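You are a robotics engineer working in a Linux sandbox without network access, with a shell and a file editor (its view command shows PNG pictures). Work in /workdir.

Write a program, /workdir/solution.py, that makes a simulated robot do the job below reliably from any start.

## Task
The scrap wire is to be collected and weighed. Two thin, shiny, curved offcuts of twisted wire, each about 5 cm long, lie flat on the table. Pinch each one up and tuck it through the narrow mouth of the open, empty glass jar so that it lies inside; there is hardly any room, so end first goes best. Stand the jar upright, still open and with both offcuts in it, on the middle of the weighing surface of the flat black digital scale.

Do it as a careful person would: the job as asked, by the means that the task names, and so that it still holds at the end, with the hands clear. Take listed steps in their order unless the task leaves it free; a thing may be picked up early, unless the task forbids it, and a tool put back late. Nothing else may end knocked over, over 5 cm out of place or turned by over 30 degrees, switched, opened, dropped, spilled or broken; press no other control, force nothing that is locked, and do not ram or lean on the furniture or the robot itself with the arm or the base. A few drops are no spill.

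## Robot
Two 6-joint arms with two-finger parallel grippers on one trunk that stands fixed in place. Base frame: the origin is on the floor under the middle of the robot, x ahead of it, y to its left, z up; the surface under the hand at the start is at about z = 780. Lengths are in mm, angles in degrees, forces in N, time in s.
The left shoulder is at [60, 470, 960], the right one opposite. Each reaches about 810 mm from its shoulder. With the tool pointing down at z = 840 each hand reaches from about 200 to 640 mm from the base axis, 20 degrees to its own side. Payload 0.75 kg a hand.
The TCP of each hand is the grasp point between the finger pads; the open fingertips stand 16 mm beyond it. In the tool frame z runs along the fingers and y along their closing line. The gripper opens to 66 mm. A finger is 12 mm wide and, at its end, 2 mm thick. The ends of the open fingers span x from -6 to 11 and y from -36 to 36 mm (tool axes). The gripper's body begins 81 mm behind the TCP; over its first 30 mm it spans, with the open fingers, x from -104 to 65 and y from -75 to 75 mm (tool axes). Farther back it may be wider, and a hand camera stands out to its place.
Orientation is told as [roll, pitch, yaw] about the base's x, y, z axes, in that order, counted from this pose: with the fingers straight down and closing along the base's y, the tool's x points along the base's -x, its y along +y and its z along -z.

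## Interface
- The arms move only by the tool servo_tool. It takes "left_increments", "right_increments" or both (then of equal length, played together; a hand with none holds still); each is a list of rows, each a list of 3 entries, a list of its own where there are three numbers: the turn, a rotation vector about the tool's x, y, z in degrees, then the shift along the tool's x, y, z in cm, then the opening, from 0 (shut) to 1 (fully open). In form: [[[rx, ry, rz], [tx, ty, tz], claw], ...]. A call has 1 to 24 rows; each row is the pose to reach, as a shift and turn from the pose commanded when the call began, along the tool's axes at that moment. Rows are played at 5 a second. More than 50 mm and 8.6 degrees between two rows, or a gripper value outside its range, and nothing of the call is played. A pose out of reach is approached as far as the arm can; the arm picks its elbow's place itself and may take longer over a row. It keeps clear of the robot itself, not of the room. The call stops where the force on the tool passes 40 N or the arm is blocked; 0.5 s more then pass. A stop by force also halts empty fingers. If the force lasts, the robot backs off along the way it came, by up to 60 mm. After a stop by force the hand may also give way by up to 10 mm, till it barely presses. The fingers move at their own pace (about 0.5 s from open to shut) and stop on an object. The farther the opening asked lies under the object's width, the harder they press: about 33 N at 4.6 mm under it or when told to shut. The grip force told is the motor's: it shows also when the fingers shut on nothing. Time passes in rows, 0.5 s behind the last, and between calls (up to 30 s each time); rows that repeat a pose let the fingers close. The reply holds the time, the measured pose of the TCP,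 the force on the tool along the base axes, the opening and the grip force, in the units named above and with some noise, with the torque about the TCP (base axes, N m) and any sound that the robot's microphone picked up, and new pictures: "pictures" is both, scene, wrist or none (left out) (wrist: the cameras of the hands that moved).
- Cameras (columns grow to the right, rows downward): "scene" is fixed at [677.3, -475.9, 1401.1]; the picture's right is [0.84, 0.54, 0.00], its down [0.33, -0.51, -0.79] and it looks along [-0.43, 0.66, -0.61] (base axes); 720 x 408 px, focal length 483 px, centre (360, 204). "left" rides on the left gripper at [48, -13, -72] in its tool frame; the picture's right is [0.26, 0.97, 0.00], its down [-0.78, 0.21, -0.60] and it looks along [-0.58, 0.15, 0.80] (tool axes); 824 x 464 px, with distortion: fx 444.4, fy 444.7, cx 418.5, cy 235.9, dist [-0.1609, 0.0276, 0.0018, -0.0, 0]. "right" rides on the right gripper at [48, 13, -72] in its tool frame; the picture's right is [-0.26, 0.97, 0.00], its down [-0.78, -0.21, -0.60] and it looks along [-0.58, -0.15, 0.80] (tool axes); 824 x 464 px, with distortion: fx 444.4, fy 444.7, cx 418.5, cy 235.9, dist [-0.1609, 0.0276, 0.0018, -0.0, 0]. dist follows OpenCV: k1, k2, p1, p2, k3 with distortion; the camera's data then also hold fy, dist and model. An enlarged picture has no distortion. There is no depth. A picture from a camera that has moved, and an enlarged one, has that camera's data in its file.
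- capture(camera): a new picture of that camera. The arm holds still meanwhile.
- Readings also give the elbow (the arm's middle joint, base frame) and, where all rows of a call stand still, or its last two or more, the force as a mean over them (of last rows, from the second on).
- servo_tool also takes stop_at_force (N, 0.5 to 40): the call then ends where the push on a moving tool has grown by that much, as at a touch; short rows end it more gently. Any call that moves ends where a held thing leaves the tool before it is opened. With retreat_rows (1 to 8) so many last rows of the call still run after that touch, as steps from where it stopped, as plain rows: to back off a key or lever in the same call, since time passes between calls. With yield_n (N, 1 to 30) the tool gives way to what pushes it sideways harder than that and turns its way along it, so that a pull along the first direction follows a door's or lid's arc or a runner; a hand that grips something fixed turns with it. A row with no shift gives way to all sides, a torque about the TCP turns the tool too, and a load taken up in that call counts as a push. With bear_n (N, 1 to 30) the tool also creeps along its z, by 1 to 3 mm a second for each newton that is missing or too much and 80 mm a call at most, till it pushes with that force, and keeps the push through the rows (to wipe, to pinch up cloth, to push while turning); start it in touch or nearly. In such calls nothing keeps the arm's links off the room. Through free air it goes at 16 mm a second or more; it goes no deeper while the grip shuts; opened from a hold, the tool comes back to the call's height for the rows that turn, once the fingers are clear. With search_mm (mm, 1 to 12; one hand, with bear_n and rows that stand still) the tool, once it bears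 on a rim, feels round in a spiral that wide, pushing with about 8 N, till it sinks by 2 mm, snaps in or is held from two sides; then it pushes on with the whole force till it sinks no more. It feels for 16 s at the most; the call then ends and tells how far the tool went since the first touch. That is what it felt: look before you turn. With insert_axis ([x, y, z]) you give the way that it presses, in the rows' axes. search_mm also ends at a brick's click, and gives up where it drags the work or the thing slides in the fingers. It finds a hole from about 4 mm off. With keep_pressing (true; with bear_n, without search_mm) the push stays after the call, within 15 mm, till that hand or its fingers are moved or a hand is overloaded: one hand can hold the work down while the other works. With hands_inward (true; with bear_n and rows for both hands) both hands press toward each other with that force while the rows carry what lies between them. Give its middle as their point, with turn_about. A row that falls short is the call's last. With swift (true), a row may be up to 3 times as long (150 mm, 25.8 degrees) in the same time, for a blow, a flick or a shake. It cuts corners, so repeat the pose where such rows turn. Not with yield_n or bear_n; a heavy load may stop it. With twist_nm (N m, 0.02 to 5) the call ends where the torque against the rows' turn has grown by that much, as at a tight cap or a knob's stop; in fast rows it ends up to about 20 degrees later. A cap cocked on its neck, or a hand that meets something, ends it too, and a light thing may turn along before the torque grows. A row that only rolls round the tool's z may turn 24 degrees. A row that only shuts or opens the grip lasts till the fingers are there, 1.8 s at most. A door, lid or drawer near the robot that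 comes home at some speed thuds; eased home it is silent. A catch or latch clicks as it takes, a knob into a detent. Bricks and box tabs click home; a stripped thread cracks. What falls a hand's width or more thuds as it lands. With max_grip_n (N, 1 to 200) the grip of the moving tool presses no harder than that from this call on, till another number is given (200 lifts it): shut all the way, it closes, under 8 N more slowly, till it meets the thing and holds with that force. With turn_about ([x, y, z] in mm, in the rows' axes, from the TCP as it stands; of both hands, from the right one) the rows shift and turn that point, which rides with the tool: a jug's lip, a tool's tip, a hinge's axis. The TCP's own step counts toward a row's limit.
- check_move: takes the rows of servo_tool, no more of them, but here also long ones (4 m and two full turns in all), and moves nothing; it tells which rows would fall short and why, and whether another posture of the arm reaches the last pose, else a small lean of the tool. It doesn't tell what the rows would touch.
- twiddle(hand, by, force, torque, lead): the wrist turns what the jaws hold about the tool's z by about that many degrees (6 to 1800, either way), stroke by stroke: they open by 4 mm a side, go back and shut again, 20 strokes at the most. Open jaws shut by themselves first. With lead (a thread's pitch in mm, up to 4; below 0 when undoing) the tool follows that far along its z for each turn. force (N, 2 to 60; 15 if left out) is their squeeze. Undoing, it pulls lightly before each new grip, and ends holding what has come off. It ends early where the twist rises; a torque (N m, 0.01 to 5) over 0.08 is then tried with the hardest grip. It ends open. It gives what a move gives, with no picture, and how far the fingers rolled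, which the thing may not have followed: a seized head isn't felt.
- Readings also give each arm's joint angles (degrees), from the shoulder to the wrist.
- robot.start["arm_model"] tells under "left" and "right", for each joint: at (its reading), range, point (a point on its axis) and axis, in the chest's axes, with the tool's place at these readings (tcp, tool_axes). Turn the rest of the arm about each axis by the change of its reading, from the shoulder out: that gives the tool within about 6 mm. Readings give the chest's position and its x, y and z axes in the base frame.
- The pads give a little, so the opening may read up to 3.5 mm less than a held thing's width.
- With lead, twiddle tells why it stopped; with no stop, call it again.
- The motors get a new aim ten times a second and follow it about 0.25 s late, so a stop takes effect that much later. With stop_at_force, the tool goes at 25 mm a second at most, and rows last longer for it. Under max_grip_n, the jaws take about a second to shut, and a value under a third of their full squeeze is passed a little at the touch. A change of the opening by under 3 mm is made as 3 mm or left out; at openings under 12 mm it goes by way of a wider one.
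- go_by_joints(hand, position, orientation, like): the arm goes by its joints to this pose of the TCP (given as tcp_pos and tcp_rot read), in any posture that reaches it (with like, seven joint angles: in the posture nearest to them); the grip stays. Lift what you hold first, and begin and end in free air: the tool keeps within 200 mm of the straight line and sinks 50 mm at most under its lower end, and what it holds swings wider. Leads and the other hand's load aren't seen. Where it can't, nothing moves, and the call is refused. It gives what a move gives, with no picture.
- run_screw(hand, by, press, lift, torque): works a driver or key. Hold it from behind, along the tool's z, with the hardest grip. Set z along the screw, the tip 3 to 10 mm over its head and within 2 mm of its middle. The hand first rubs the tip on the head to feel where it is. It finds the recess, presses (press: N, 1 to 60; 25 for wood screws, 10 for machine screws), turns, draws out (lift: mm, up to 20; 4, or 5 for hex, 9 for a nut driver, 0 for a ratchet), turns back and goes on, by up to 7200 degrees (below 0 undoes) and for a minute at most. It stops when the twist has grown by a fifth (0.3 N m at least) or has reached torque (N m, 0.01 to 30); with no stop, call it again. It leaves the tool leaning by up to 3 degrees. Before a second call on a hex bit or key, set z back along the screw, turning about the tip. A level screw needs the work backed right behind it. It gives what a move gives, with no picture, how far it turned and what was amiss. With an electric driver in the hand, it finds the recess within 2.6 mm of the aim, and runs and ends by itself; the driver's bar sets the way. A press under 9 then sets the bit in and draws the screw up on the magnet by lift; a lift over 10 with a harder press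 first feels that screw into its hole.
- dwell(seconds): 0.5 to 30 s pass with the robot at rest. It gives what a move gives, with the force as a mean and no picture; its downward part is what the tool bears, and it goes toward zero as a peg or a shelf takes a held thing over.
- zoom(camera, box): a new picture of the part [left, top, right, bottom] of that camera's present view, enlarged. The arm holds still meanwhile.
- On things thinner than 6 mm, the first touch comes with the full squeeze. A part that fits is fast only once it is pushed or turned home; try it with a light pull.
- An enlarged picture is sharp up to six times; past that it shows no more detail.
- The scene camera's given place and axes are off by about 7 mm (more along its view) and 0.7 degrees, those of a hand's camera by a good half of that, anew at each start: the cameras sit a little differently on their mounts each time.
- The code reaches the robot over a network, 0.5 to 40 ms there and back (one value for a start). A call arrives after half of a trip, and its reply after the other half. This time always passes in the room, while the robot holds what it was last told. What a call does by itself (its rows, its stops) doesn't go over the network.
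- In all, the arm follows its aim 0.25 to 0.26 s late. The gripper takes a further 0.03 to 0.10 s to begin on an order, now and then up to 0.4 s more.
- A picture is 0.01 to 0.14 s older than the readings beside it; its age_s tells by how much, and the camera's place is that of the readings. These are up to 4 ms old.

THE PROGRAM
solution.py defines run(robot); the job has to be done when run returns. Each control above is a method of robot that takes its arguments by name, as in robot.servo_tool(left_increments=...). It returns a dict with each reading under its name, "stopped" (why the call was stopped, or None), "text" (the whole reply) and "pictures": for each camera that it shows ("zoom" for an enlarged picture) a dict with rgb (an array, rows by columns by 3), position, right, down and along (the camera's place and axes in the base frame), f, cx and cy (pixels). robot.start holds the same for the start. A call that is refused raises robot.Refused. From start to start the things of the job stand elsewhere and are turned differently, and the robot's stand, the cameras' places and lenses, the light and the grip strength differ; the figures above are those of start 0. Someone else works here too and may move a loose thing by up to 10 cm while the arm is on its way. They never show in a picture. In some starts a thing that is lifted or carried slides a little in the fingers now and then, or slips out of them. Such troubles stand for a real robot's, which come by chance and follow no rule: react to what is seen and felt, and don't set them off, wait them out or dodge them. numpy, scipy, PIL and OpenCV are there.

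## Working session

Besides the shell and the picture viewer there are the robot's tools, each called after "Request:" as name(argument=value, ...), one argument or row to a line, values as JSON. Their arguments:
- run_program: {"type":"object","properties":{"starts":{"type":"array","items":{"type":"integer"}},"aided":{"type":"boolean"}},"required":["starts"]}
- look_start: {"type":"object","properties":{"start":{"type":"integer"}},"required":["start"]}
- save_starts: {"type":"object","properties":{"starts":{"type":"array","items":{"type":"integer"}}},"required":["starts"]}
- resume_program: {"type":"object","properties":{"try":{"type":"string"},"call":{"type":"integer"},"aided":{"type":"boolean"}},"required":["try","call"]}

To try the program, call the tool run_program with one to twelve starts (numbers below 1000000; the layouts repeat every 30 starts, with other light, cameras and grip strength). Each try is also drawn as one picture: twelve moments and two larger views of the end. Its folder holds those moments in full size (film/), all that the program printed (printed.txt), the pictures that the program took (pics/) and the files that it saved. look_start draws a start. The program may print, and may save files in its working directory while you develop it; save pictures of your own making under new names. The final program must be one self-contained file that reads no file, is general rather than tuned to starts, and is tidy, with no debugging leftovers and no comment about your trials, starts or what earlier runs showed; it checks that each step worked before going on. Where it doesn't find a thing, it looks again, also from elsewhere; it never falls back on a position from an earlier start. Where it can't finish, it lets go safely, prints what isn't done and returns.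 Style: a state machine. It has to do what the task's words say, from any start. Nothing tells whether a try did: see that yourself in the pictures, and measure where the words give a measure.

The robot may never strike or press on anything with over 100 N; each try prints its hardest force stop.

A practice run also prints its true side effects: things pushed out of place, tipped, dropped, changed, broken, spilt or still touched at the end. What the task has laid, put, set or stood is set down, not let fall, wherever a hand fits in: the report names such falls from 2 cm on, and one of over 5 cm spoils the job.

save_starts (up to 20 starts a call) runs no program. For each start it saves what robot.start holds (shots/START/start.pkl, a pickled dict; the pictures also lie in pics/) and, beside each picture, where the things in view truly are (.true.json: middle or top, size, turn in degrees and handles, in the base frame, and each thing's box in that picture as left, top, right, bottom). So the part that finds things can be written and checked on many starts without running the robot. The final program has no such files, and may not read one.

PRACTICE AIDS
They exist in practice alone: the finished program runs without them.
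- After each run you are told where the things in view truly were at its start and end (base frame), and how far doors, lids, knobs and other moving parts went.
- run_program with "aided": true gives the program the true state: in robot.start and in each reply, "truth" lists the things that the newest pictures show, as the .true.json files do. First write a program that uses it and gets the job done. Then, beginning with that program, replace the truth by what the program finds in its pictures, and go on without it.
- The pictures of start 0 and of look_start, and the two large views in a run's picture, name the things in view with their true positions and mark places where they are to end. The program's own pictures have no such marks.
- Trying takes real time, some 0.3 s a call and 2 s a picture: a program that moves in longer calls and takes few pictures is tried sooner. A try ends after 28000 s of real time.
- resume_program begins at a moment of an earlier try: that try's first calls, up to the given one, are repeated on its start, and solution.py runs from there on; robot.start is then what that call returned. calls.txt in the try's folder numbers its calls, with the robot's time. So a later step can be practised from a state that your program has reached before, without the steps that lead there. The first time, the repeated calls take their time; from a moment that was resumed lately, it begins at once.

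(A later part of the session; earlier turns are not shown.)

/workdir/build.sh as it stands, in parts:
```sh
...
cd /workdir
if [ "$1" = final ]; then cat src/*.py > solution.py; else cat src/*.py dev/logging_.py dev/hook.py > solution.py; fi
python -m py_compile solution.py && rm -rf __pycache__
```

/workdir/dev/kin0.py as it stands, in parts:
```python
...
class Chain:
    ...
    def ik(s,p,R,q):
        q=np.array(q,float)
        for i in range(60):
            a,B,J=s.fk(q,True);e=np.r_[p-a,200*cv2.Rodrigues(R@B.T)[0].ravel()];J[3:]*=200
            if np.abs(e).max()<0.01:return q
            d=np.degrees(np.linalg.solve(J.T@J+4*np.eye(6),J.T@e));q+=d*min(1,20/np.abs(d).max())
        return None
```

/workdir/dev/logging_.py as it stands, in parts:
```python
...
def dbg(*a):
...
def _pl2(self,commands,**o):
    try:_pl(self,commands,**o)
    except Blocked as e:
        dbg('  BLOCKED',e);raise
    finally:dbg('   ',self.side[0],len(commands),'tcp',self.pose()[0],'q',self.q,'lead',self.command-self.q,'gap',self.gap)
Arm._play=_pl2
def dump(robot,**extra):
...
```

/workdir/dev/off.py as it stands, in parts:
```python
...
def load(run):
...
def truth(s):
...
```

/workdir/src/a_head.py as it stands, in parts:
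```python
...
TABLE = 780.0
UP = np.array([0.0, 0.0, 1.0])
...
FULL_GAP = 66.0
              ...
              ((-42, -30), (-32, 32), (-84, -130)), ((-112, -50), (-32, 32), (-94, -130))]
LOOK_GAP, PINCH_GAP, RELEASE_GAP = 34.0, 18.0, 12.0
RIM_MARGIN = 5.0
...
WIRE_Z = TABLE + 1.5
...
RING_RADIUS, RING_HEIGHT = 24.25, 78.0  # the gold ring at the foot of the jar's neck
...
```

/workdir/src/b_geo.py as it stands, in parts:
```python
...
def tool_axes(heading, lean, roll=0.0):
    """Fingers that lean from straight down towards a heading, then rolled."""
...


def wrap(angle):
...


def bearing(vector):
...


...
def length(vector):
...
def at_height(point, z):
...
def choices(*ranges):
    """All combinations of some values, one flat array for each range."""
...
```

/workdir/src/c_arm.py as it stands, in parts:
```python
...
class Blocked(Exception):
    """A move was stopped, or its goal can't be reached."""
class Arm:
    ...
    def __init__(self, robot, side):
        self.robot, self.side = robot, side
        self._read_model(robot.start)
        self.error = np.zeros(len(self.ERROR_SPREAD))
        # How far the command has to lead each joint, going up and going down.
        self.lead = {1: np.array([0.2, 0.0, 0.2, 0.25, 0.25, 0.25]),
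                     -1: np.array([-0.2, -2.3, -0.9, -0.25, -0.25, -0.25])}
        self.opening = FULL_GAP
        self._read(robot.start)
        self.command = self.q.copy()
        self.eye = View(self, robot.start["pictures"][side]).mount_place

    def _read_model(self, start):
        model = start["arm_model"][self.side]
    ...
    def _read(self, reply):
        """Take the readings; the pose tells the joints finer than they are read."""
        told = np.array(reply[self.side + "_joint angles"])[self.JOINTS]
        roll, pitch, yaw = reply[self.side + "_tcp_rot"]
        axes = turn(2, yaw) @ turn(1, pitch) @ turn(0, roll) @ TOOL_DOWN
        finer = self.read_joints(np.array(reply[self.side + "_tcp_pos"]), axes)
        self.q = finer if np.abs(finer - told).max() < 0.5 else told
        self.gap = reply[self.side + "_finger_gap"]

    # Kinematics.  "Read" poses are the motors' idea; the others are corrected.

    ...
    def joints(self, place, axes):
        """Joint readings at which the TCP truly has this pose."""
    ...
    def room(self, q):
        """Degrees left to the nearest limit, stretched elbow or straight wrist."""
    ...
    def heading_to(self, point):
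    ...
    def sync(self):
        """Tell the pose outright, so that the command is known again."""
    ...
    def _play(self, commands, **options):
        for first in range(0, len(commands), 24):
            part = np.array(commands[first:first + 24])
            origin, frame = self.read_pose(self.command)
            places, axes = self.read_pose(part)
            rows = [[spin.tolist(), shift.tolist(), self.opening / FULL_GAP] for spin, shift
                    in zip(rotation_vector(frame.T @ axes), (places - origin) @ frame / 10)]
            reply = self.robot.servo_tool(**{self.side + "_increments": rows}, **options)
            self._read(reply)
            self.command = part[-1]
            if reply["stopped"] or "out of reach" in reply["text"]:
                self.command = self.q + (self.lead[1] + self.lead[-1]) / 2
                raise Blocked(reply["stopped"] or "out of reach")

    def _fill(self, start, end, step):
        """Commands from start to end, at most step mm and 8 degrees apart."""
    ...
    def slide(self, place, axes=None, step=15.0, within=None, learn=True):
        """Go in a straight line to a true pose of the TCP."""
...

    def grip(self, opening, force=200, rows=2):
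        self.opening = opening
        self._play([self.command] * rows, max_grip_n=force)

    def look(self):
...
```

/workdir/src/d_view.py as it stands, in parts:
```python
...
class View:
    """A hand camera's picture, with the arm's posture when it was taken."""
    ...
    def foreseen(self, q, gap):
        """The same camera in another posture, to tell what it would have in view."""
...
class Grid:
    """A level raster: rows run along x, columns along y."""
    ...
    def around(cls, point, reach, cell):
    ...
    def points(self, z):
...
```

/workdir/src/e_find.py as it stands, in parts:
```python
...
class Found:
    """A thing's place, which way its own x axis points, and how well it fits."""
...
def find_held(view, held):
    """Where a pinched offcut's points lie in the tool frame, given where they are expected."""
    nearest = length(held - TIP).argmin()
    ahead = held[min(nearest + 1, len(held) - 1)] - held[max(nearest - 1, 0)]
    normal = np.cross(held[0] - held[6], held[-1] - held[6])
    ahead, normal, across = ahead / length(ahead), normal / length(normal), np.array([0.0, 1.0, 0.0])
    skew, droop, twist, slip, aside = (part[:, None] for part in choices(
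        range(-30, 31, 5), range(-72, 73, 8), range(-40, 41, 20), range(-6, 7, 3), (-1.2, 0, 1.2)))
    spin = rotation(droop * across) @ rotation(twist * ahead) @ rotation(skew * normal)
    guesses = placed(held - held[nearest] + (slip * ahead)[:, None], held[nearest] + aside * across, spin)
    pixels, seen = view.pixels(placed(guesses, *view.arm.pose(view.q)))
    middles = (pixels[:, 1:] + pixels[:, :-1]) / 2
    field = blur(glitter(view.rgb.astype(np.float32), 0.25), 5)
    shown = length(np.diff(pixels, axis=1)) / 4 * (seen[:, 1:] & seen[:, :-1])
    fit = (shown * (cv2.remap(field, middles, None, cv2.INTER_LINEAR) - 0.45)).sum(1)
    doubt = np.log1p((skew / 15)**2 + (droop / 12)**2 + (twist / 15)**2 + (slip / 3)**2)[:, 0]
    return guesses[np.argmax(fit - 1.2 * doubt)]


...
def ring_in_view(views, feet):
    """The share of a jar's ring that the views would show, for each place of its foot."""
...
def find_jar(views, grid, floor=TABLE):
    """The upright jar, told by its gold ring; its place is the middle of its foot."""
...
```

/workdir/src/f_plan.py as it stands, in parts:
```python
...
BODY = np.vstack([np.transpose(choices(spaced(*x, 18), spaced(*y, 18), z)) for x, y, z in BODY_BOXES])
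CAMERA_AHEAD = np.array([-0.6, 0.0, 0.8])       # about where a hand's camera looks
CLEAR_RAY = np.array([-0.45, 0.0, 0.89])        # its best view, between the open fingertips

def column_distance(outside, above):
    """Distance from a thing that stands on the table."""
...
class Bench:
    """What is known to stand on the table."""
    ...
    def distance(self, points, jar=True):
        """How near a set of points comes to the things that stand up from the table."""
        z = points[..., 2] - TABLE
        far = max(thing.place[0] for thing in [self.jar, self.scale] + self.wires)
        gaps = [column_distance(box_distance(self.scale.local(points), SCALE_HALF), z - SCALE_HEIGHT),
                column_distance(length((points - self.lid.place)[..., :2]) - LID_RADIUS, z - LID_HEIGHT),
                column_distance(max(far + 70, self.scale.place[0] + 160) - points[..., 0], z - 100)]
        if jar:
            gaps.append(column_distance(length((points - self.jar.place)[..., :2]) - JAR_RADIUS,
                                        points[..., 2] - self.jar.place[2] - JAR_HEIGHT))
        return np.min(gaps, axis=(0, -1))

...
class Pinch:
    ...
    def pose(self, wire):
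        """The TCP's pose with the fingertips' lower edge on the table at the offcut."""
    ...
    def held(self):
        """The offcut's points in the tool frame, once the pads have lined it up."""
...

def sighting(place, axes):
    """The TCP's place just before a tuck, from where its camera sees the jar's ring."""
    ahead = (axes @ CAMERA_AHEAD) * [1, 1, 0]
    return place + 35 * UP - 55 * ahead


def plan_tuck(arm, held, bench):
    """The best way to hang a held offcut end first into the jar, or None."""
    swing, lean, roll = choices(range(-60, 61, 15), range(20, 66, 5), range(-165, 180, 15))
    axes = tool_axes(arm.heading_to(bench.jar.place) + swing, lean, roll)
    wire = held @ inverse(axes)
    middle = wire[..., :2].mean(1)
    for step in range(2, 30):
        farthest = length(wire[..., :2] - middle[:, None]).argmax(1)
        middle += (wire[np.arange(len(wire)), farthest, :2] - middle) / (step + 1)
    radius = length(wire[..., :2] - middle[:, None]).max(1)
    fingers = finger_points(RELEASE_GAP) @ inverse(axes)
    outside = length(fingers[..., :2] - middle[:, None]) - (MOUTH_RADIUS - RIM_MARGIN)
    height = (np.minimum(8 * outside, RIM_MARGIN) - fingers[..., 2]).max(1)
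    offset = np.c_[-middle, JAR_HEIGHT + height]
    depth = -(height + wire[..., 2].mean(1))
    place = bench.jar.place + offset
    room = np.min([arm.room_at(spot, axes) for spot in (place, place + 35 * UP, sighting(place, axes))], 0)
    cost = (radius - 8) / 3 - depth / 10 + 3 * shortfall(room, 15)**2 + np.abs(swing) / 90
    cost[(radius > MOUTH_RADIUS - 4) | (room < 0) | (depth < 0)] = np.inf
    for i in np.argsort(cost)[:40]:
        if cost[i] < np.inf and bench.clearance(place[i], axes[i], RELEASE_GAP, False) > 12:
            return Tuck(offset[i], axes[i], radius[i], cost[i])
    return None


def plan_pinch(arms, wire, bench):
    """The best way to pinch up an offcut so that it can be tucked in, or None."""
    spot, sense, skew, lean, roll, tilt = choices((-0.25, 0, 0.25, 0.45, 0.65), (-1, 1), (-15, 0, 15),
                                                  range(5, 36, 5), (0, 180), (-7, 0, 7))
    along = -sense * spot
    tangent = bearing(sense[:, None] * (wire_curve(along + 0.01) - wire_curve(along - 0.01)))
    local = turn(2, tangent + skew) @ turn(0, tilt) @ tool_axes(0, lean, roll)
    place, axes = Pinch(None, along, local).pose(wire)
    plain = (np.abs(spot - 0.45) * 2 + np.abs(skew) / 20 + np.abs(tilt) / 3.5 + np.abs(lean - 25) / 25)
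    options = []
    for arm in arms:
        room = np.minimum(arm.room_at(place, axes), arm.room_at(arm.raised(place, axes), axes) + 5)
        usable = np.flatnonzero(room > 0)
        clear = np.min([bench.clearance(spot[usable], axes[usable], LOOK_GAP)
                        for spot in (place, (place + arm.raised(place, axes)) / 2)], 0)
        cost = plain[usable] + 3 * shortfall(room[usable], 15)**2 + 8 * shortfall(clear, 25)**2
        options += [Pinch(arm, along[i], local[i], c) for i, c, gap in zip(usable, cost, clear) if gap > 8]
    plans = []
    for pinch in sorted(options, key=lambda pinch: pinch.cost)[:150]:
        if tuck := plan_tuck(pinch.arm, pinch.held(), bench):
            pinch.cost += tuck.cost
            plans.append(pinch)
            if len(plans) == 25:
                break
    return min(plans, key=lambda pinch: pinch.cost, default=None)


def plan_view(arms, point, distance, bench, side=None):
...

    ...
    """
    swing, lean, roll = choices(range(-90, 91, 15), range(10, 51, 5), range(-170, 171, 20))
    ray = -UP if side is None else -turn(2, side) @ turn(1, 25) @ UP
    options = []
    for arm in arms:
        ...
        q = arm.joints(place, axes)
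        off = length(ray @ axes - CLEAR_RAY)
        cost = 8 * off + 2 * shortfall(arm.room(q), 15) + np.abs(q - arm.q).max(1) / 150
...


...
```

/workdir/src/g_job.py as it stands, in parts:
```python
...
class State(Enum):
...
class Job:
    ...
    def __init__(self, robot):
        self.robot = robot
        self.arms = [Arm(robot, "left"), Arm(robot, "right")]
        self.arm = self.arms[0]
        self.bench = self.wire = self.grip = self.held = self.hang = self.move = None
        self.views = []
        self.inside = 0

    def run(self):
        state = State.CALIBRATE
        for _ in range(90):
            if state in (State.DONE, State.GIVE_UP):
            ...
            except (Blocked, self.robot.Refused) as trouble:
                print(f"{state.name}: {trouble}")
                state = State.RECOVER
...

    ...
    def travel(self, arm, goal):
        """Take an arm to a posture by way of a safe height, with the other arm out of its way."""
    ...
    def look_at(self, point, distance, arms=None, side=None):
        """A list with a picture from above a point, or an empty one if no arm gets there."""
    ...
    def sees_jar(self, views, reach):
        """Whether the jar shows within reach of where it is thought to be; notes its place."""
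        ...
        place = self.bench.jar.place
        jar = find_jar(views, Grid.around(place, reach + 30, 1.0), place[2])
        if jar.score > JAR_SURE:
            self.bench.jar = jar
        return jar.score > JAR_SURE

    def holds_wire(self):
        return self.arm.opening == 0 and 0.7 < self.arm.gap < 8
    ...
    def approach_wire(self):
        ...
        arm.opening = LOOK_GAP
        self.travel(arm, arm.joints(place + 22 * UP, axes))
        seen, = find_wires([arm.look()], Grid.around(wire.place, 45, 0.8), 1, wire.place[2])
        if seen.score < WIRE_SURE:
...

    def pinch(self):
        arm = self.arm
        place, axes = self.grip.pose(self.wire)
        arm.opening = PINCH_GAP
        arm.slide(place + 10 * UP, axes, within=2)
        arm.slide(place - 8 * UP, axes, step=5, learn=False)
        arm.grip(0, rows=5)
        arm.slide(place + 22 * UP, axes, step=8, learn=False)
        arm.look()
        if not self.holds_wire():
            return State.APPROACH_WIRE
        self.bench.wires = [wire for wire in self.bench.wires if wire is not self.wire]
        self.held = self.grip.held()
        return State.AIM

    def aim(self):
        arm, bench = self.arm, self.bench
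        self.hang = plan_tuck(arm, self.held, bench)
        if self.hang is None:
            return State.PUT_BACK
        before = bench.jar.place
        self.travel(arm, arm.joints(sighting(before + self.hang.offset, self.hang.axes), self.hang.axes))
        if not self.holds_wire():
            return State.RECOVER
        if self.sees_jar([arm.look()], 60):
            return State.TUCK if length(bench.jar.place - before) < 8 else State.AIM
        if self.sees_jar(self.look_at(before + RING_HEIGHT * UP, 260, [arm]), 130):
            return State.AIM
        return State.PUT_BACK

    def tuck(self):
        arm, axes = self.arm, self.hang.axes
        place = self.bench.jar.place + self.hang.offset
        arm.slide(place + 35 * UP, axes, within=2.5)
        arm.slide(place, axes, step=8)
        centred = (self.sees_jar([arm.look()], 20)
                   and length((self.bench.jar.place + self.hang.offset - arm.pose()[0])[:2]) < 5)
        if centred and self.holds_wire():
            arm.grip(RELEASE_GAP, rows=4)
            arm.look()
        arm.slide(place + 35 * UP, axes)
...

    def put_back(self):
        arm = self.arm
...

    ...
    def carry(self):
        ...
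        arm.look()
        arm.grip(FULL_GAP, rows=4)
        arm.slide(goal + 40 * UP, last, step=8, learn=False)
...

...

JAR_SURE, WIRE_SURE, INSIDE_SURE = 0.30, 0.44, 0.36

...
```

View /workdir/v.png

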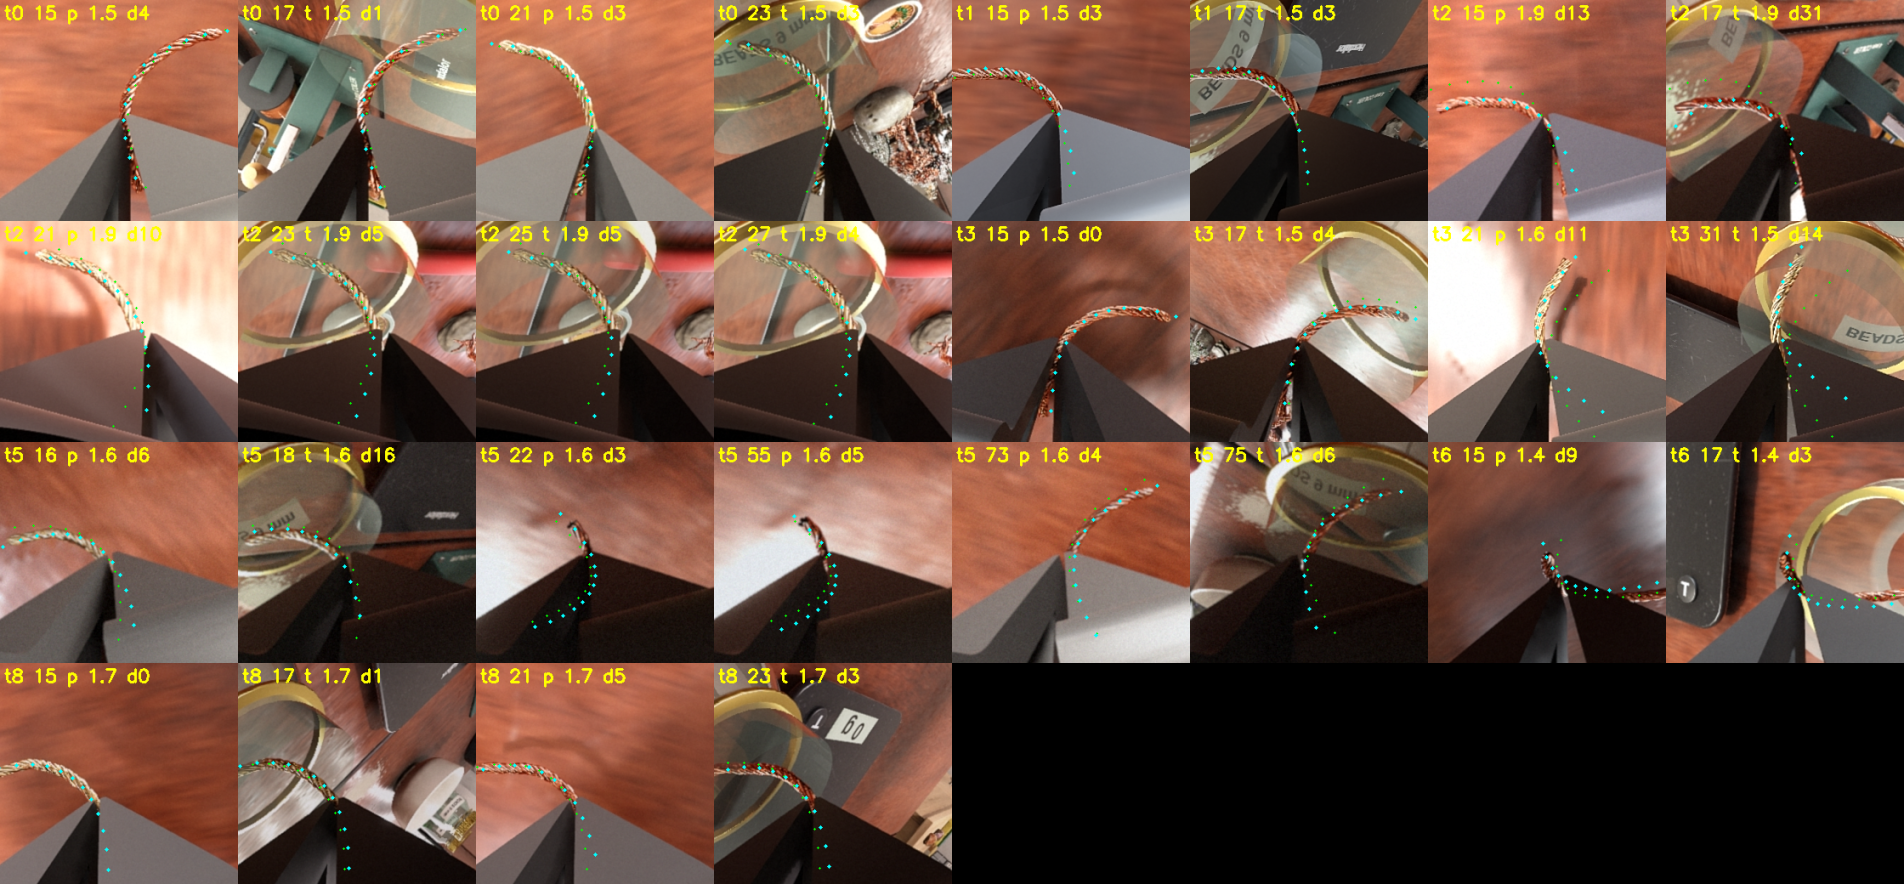

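```bash
cd /workdir && python - <<'EOF'
s=open('src/e_find.py').read()
s=s.replace("range(-30, 31, 5), range(-72, 73, 8), range(-40, 41, 20), range(-6, 7, 3), (-1.2, 0, 1.2)))","range(-30, 31, 3), [0], [0], range(-6, 7, 2), (-1.2, 0, 1.2)))")
open('src/e_find.py','w').write(s)

s=open('src/c_arm.py').read()
s=s.replace("""        self.eye = View(self, robot.start["pictures"][side]).mount_place
""","""        self.lens = View(self, robot.start["pictures"][side])
""")
s=s.replace("""                self.command = self.q + (self.lead[1] + self.lead[-1]) / 2
                raise Blocked(reply["stopped"] or "out of reach")
""","""                self.command = self.q.copy()
                self.text = reply["text"]
                raise Blocked(reply["stopped"] or "out of reach")
""")
s=s.replace("""        self.gap = reply[self.side + "_finger_gap"]
""","""        self.gap = reply[self.side + "_finger_gap"]
        self.force = np.array(reply[self.side + "_ft_force"])
""")
s=s.replace("""    def grip(self, opening, force=200, rows=2):
        self.opening = opening
        self._play([self.command] * rows, max_grip_n=force)
""","""    def grip(self, opening):
        \"\"\"Move the fingers, with the joints at ease in the middle of their friction.\"\"\"
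        ease = self.q + (self.lead[1] + self.lead[-1]) / 2
        self._play(self._fill(self.command, ease, 30))
        self.opening = opening
        self._play([ease] * 4)
""")
open('src/c_arm.py','w').write(s)
s=open('dev/logging_.py').read()
s=s.replace("dbg('  BLOCKED',e)","dbg('  BLOCKED',e,'|',self.text[:400].replace('\\n',' '))").replace("'gap',self.gap)\nArm._play","'gap',self.gap,'F',self.force.round())\nArm._play")
open('dev/logging_.py','w').write(s)

s=open('src/a_head.py').read()
s=s.replace("LOOK_GAP,","STAND_X, STAND_Z = 205.0, 840.0         # front edge and top of the robot's own stand\nLOOK_GAP,")
open('src/a_head.py','w').write(s)

s=open('src/f_plan.py').read()
s=s.replace("""z - 100)]""","""z - 100),
                column_distance(points[..., 0] - STAND_X, points[..., 2] - STAND_Z) - 8]""")
s=s.replace("arm.eye","arm.lens.mount_place")
a=s.index('def sighting');b=s.index('def plan_tuck')
s=s[:a]+s[b:]
s=s.replace("for spot in (place, place + 35 * UP, sighting(place, axes))]","for spot in (place, place + 35 * UP)]")
s=s.replace('''def plan_pinch(''','''def plan_sighting(arm, place, axes, jar):
    """A posture with the same axes, near and above a place, that has the jar's ring in view."""
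    shifts = np.transpose(choices(range(-120, 121, 15), range(-120, 121, 15), (35, 65, 95)))
    shown = ring_in_view([arm.lens.foreseen(arm.joints(place, axes), arm.gap)], jar.place - shifts)
    q = arm.joints(place + shifts, axes)
    return q[np.argmax(np.where(arm.room(q) > 0, shown - length(shifts) / 300, -9))]


def plan_pinch(''')
s=s.replace("CAMERA_AHEAD = np.array([-0.6, 0.0, 0.8])       # about where a hand's camera looks\nCLEAR_RAY = np.array([-0.45, 0.0, 0.89])        # its best view, between the open fingertips",
 "OPEN_RAY = np.array([-0.45, 0.0, 0.89])     # a hand camera's best view between open fingers\nSHUT_RAY = np.array([-0.27, 0.0, 0.96])     # and past shut ones")
s=s.replace("off = length(ray @ axes - CLEAR_RAY)","off = length(ray @ axes - OPEN_RAY) if arm.opening else 4 * length(ray @ axes - SHUT_RAY)")
s=s.replace("swing, lean, roll = choices(range(-90, 91, 15), range(10, 51, 5), range(-170, 171, 20))","swing, lean, roll = choices(range(-90, 91, 15), range(10, 51, 5), range(-170, 171, 10))")
s=s.replace("+ np.abs(lean - 25) / 25)","+ np.abs(lean - 25) / 25\n             + 1.0 * (roll == 0))")
open('src/f_plan.py','w').write(s)

s=open('src/g_job.py').read()
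s=s.replace("""        jar = find_jar(views, Grid.around(place, reach + 30, 1.0), place[2])
        if jar.score > JAR_SURE:
            self.bench.jar = jar
        return jar.score > JAR_SURE
""","""        jar = find_jar(views, Grid.around(place, reach + 30, 1.0), place[2])
        sure = jar.score > (JAR_SURE / 2 if length(jar.place - place) < 5 else JAR_SURE)
        if sure:
            self.bench.jar = jar
        return sure
""")
s=s.replace("self.travel(arm, arm.joints(place + 22 * UP, axes))\n        seen","self.travel(arm, arm.joints(place + 14 * UP, axes))\n        seen")
a=s.index("    def pinch(self)");b=s.index("    def put_back")
s=s[:a]+'''    def pinch(self):
        arm = self.arm
        place, axes = self.grip.pose(self.wire)
        self.held = self.grip.held()
        arm.opening = PINCH_GAP
        arm.slide(place + 8 * UP, axes, within=2.5)
        arm.slide(place - 6 * UP, axes, step=4, learn=False)
        arm.grip(0)
        arm.slide(place + 22 * UP, axes, step=8, learn=False)
        if not self.holds_wire():
            return State.APPROACH_WIRE
        self.held = find_held(arm.look(), self.held)
        return State.AIM

    def aim(self):
        arm, bench = self.arm, self.bench
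        bench.wires = [wire for wire in bench.wires if wire is not self.wire]
        self.hang = plan_tuck(arm, self.held, bench)
        if self.hang is None:
            return State.PUT_BACK
        before = bench.jar.place
        self.travel(arm, plan_sighting(arm, before + self.hang.offset, self.hang.axes, bench.jar))
        if not self.holds_wire():
            return State.RECOVER
        if self.sees_jar([arm.look()], 110):
            return State.TUCK if length(bench.jar.place - before) < 8 else State.AIM
        if self.sees_jar(self.look_at(before + RING_HEIGHT * UP, 260, [arm]), 130):
            return State.AIM
        return State.PUT_BACK

    def tuck(self):
        arm, axes = self.arm, self.hang.axes
        place = self.bench.jar.place + self.hang.offset
        arm.slide(place + 35 * UP, axes, within=2.5)
        arm.slide(place, axes, step=8)
        views = [arm.look()]
        there = self.sees_jar(views, 20) or ring_in_view(views, self.bench.jar.place)[0] < 0.35
        centred = length((self.bench.jar.place + self.hang.offset - arm.pose()[0])[:2]) < 5
        if there and centred and self.holds_wire():
            arm.grip(RELEASE_GAP)
            arm.look()
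        arm.slide(place + 35 * UP, axes)
        return State.AIM if self.holds_wire() else State.COUNT

'''+s[b:]
s=s.replace("arm.grip(0, rows=5)","arm.grip(0)").replace("arm.grip(FULL_GAP, rows=4)","arm.grip(FULL_GAP)")
s=s.replace("""        arm = self.arm
        arm.sync()
        if self.holds_jar""","""        arm = self.arm
        if self.holds_jar""")
s=s.replace("0.30, 0.44, 0.36","0.30, 0.40, 0.45").replace("range(90)","range(60)")
s=s.replace("""print(f"{state.name}: {trouble}")""","""print(f"{state.name}: {trouble}"[:90])""")
open('src/g_job.py','w').write(s)
EOF
./build.sh; cat > dev/t2.py <<'EOF'
exec(open('/workdir/dev/off.py').read())
import time
A,V,D=load('010_start2')
for a in A.values():a.error=a.error*0
def desc(arm,place,axes):
    z=axes[:,2];lean=np.degrees(np.arccos(-z[2]));h=bearing(z);roll=bearing((tool_axes(h,lean).T@axes)[:,0])
    return f"sw{wrap(h-arm.heading_to(place)):4.0f} L{lean:3.0f} R{roll:5.0f} room{arm.room(arm.joints(place,axes)):3.0f}"
def bench(s):
    T=truth(s);F=lambda n,z,dh=0:Found(at_height(T[n]['centre'],z),T[n]['yaw']+dh,1)
    y=T['twisted brass offcut']['yaw']
    W=[F('twisted copper offcut',WIRE_Z),F('twisted brass offcut',WIRE_Z,180)]
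    sc=F('bead scale',798);sc.heading=0
    return Bench(F('empty bead jar',TABLE),F('lid of the empty bead jar',TABLE),sc,W)
if __name__=='__main__':
  for s in range(30):
    B=bench(s);o=[]
    for w in B.wires:
        p=plan_pinch(A.values(),w,B)
        if not p: o.append('NONE');continue
        k=plan_tuck(p.arm,p.held(),B);pl,ax=p.pose(w);p.arm.gap=1.5
        q=plan_sighting(p.arm,B.jar.place+k.offset,k.axes,B.jar)
        vis=ring_in_view([p.arm.lens.foreseen(q,1.5)],B.jar.place)[0]
        o.append(f'{p.arm.side[0]} c{p.cost:3.1f} {desc(p.arm,pl,ax)} v{vis:.1f} d{length(p.arm.pose(q)[0]-B.jar.place-k.offset):.0f}')
    print(s,' | '.join(o))
EOF
python dev/t2.py
```

```text
0 r c0.6 sw -29 L 30 R  180 room 22 v1.0 d55 | l c1.5 sw -64 L 25 R  180 room 26 v1.0 d41
1 r c0.8 sw -20 L 25 R  180 room 18 v1.0 d38 | r c1.3 sw 136 L 20 R  180 room 14 v1.0 d41
2 r c0.9 sw -23 L 25 R  180 room 12 v1.0 d41 | l c0.9 sw -46 L 30 R  180 room 24 v1.0 d46
3 l c1.6 sw -18 L 25 R  180 room 16 v1.0 d41 | l c5.0 sw -67 L 35 R  180 room  8 v1.0 d48
4 r c0.6 sw  32 L 35 R  180 room 19 v1.0 d38 | l c2.1 sw -64 L 30 R  180 room 31 v1.0 d46
5 r c1.7 sw -17 L 25 R  180 room 13 v1.0 d57 | r c0.8 sw  11 L 25 R  180 room 15 v1.0 d41
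6 r c0.8 sw -84 L 30 R  180 room 25 v1.0 d38 | r c5.0 sw -83 L 10 R  180 room 13 v1.0 d38
7 r c1.0 sw  28 L 30 R  180 room 14 v1.0 d46 | r c4.6 sw  47 L 35 R  180 room 18 v1.0 d38
8 r c0.8 sw -14 L 25 R  180 room 15 v1.0 d41 | r c0.8 sw -44 L 25 R  180 room 27 v1.0 d41
9 NONE | NONE
10 r c1.3 sw  97 L 20 R -180 room 23 v1.0 d38 | l c3.8 sw -26 L 30 R  180 room  7 v1.0 d48
11 r c1.4 sw 136 L 20 R -180 room 26 v1.0 d55 | r c0.8 sw  59 L 25 R -180 room 31 v1.0 d38
12 r c0.7 sw -34 L 35 R  180 room 14 v1.0 d38 | r c4.1 sw  40 L 35 R  180 room 21 v1.0 d38
13 r c1.6 sw  76 L 25 R  180 room 16 v1.0 d57 | l c0.8 sw -34 L 25 R  180 room 16 v1.0 d41
14 r c0.9 sw -25 L 30 R  180 room 10 v1.0 d55 | l c2.3 sw  15 L 10 R  180 room 12 v1.0 d59
15 l c4.5 sw  38 L 20 R   -0 room  8 v1.0 d59 | r c0.5 sw  84 L 35 R  180 room 20 v1.0 d46
16 r c2.5 sw 108 L 25 R -180 room 24 v1.0 d57 | l c0.8 sw -80 L 25 R  180 room 28 v1.0 d55
17 r c0.8 sw  17 L 35 R -180 room 17 v1.0 d38 | r c1.1 sw  67 L 35 R  180 room  9 v1.0 d46
18 r c0.9 sw  64 L 35 R  180 room 11 v1.0 d38 | l c0.8 sw-112 L 35 R  180 room 26 v1.0 d46
19 r c0.8 sw -24 L 25 R  180 room 16 v1.0 d38 | r c1.0 sw  35 L 25 R  180 room 18 v1.0 d55
20 r c0.6 sw -14 L 25 R  180 room 14 v1.0 d41 | r c0.5 sw  33 L 35 R  180 room 18 v1.0 d38
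21 r c0.6 sw  55 L 35 R  180 room 28 v1.0 d38 | NONE
22 r c0.8 sw -17 L 30 R  180 room 15 v1.0 d38 | r c4.7 sw   3 L 31 R   14 room 18 v1.0 d55
23 r c0.9 sw  -9 L 25 R  180 room 11 v1.0 d38 | r c1.0 sw -14 L 25 R  180 room 10 v1.0 d55
24 r c0.6 sw  13 L 35 R  180 room 13 v1.0 d46 | l c1.0 sw-104 L 25 R  180 room 21 v1.0 d41
25 r c1.0 sw  15 L 30 R -180 room 11 v1.0 d38 | r c0.7 sw  62 L 35 R  180 room 33 v1.0 d46
26 r c0.6 sw  81 L 35 R  180 room 25 v1.0 d38 | l c0.7 sw  65 L 35 R  180 room 27 v1.0 d38
27 r c5.8 sw -94 L 26 R -164 room 11 v1.0 d35 | l c1.6 sw -16 L 25 R  180 room 12 v1.0 d55
28 r c2.1 sw -58 L 20 R  180 room 30 v1.0 d41 | l c2.1 sw -12 L 20 R  180 room 13 v1.0 d59
29 r c0.8 sw  34 L 25 R  180 room 15 v1.0 d57 | l c0.5 sw  36 L 35 R  180 room 23 v1.0 d38
```

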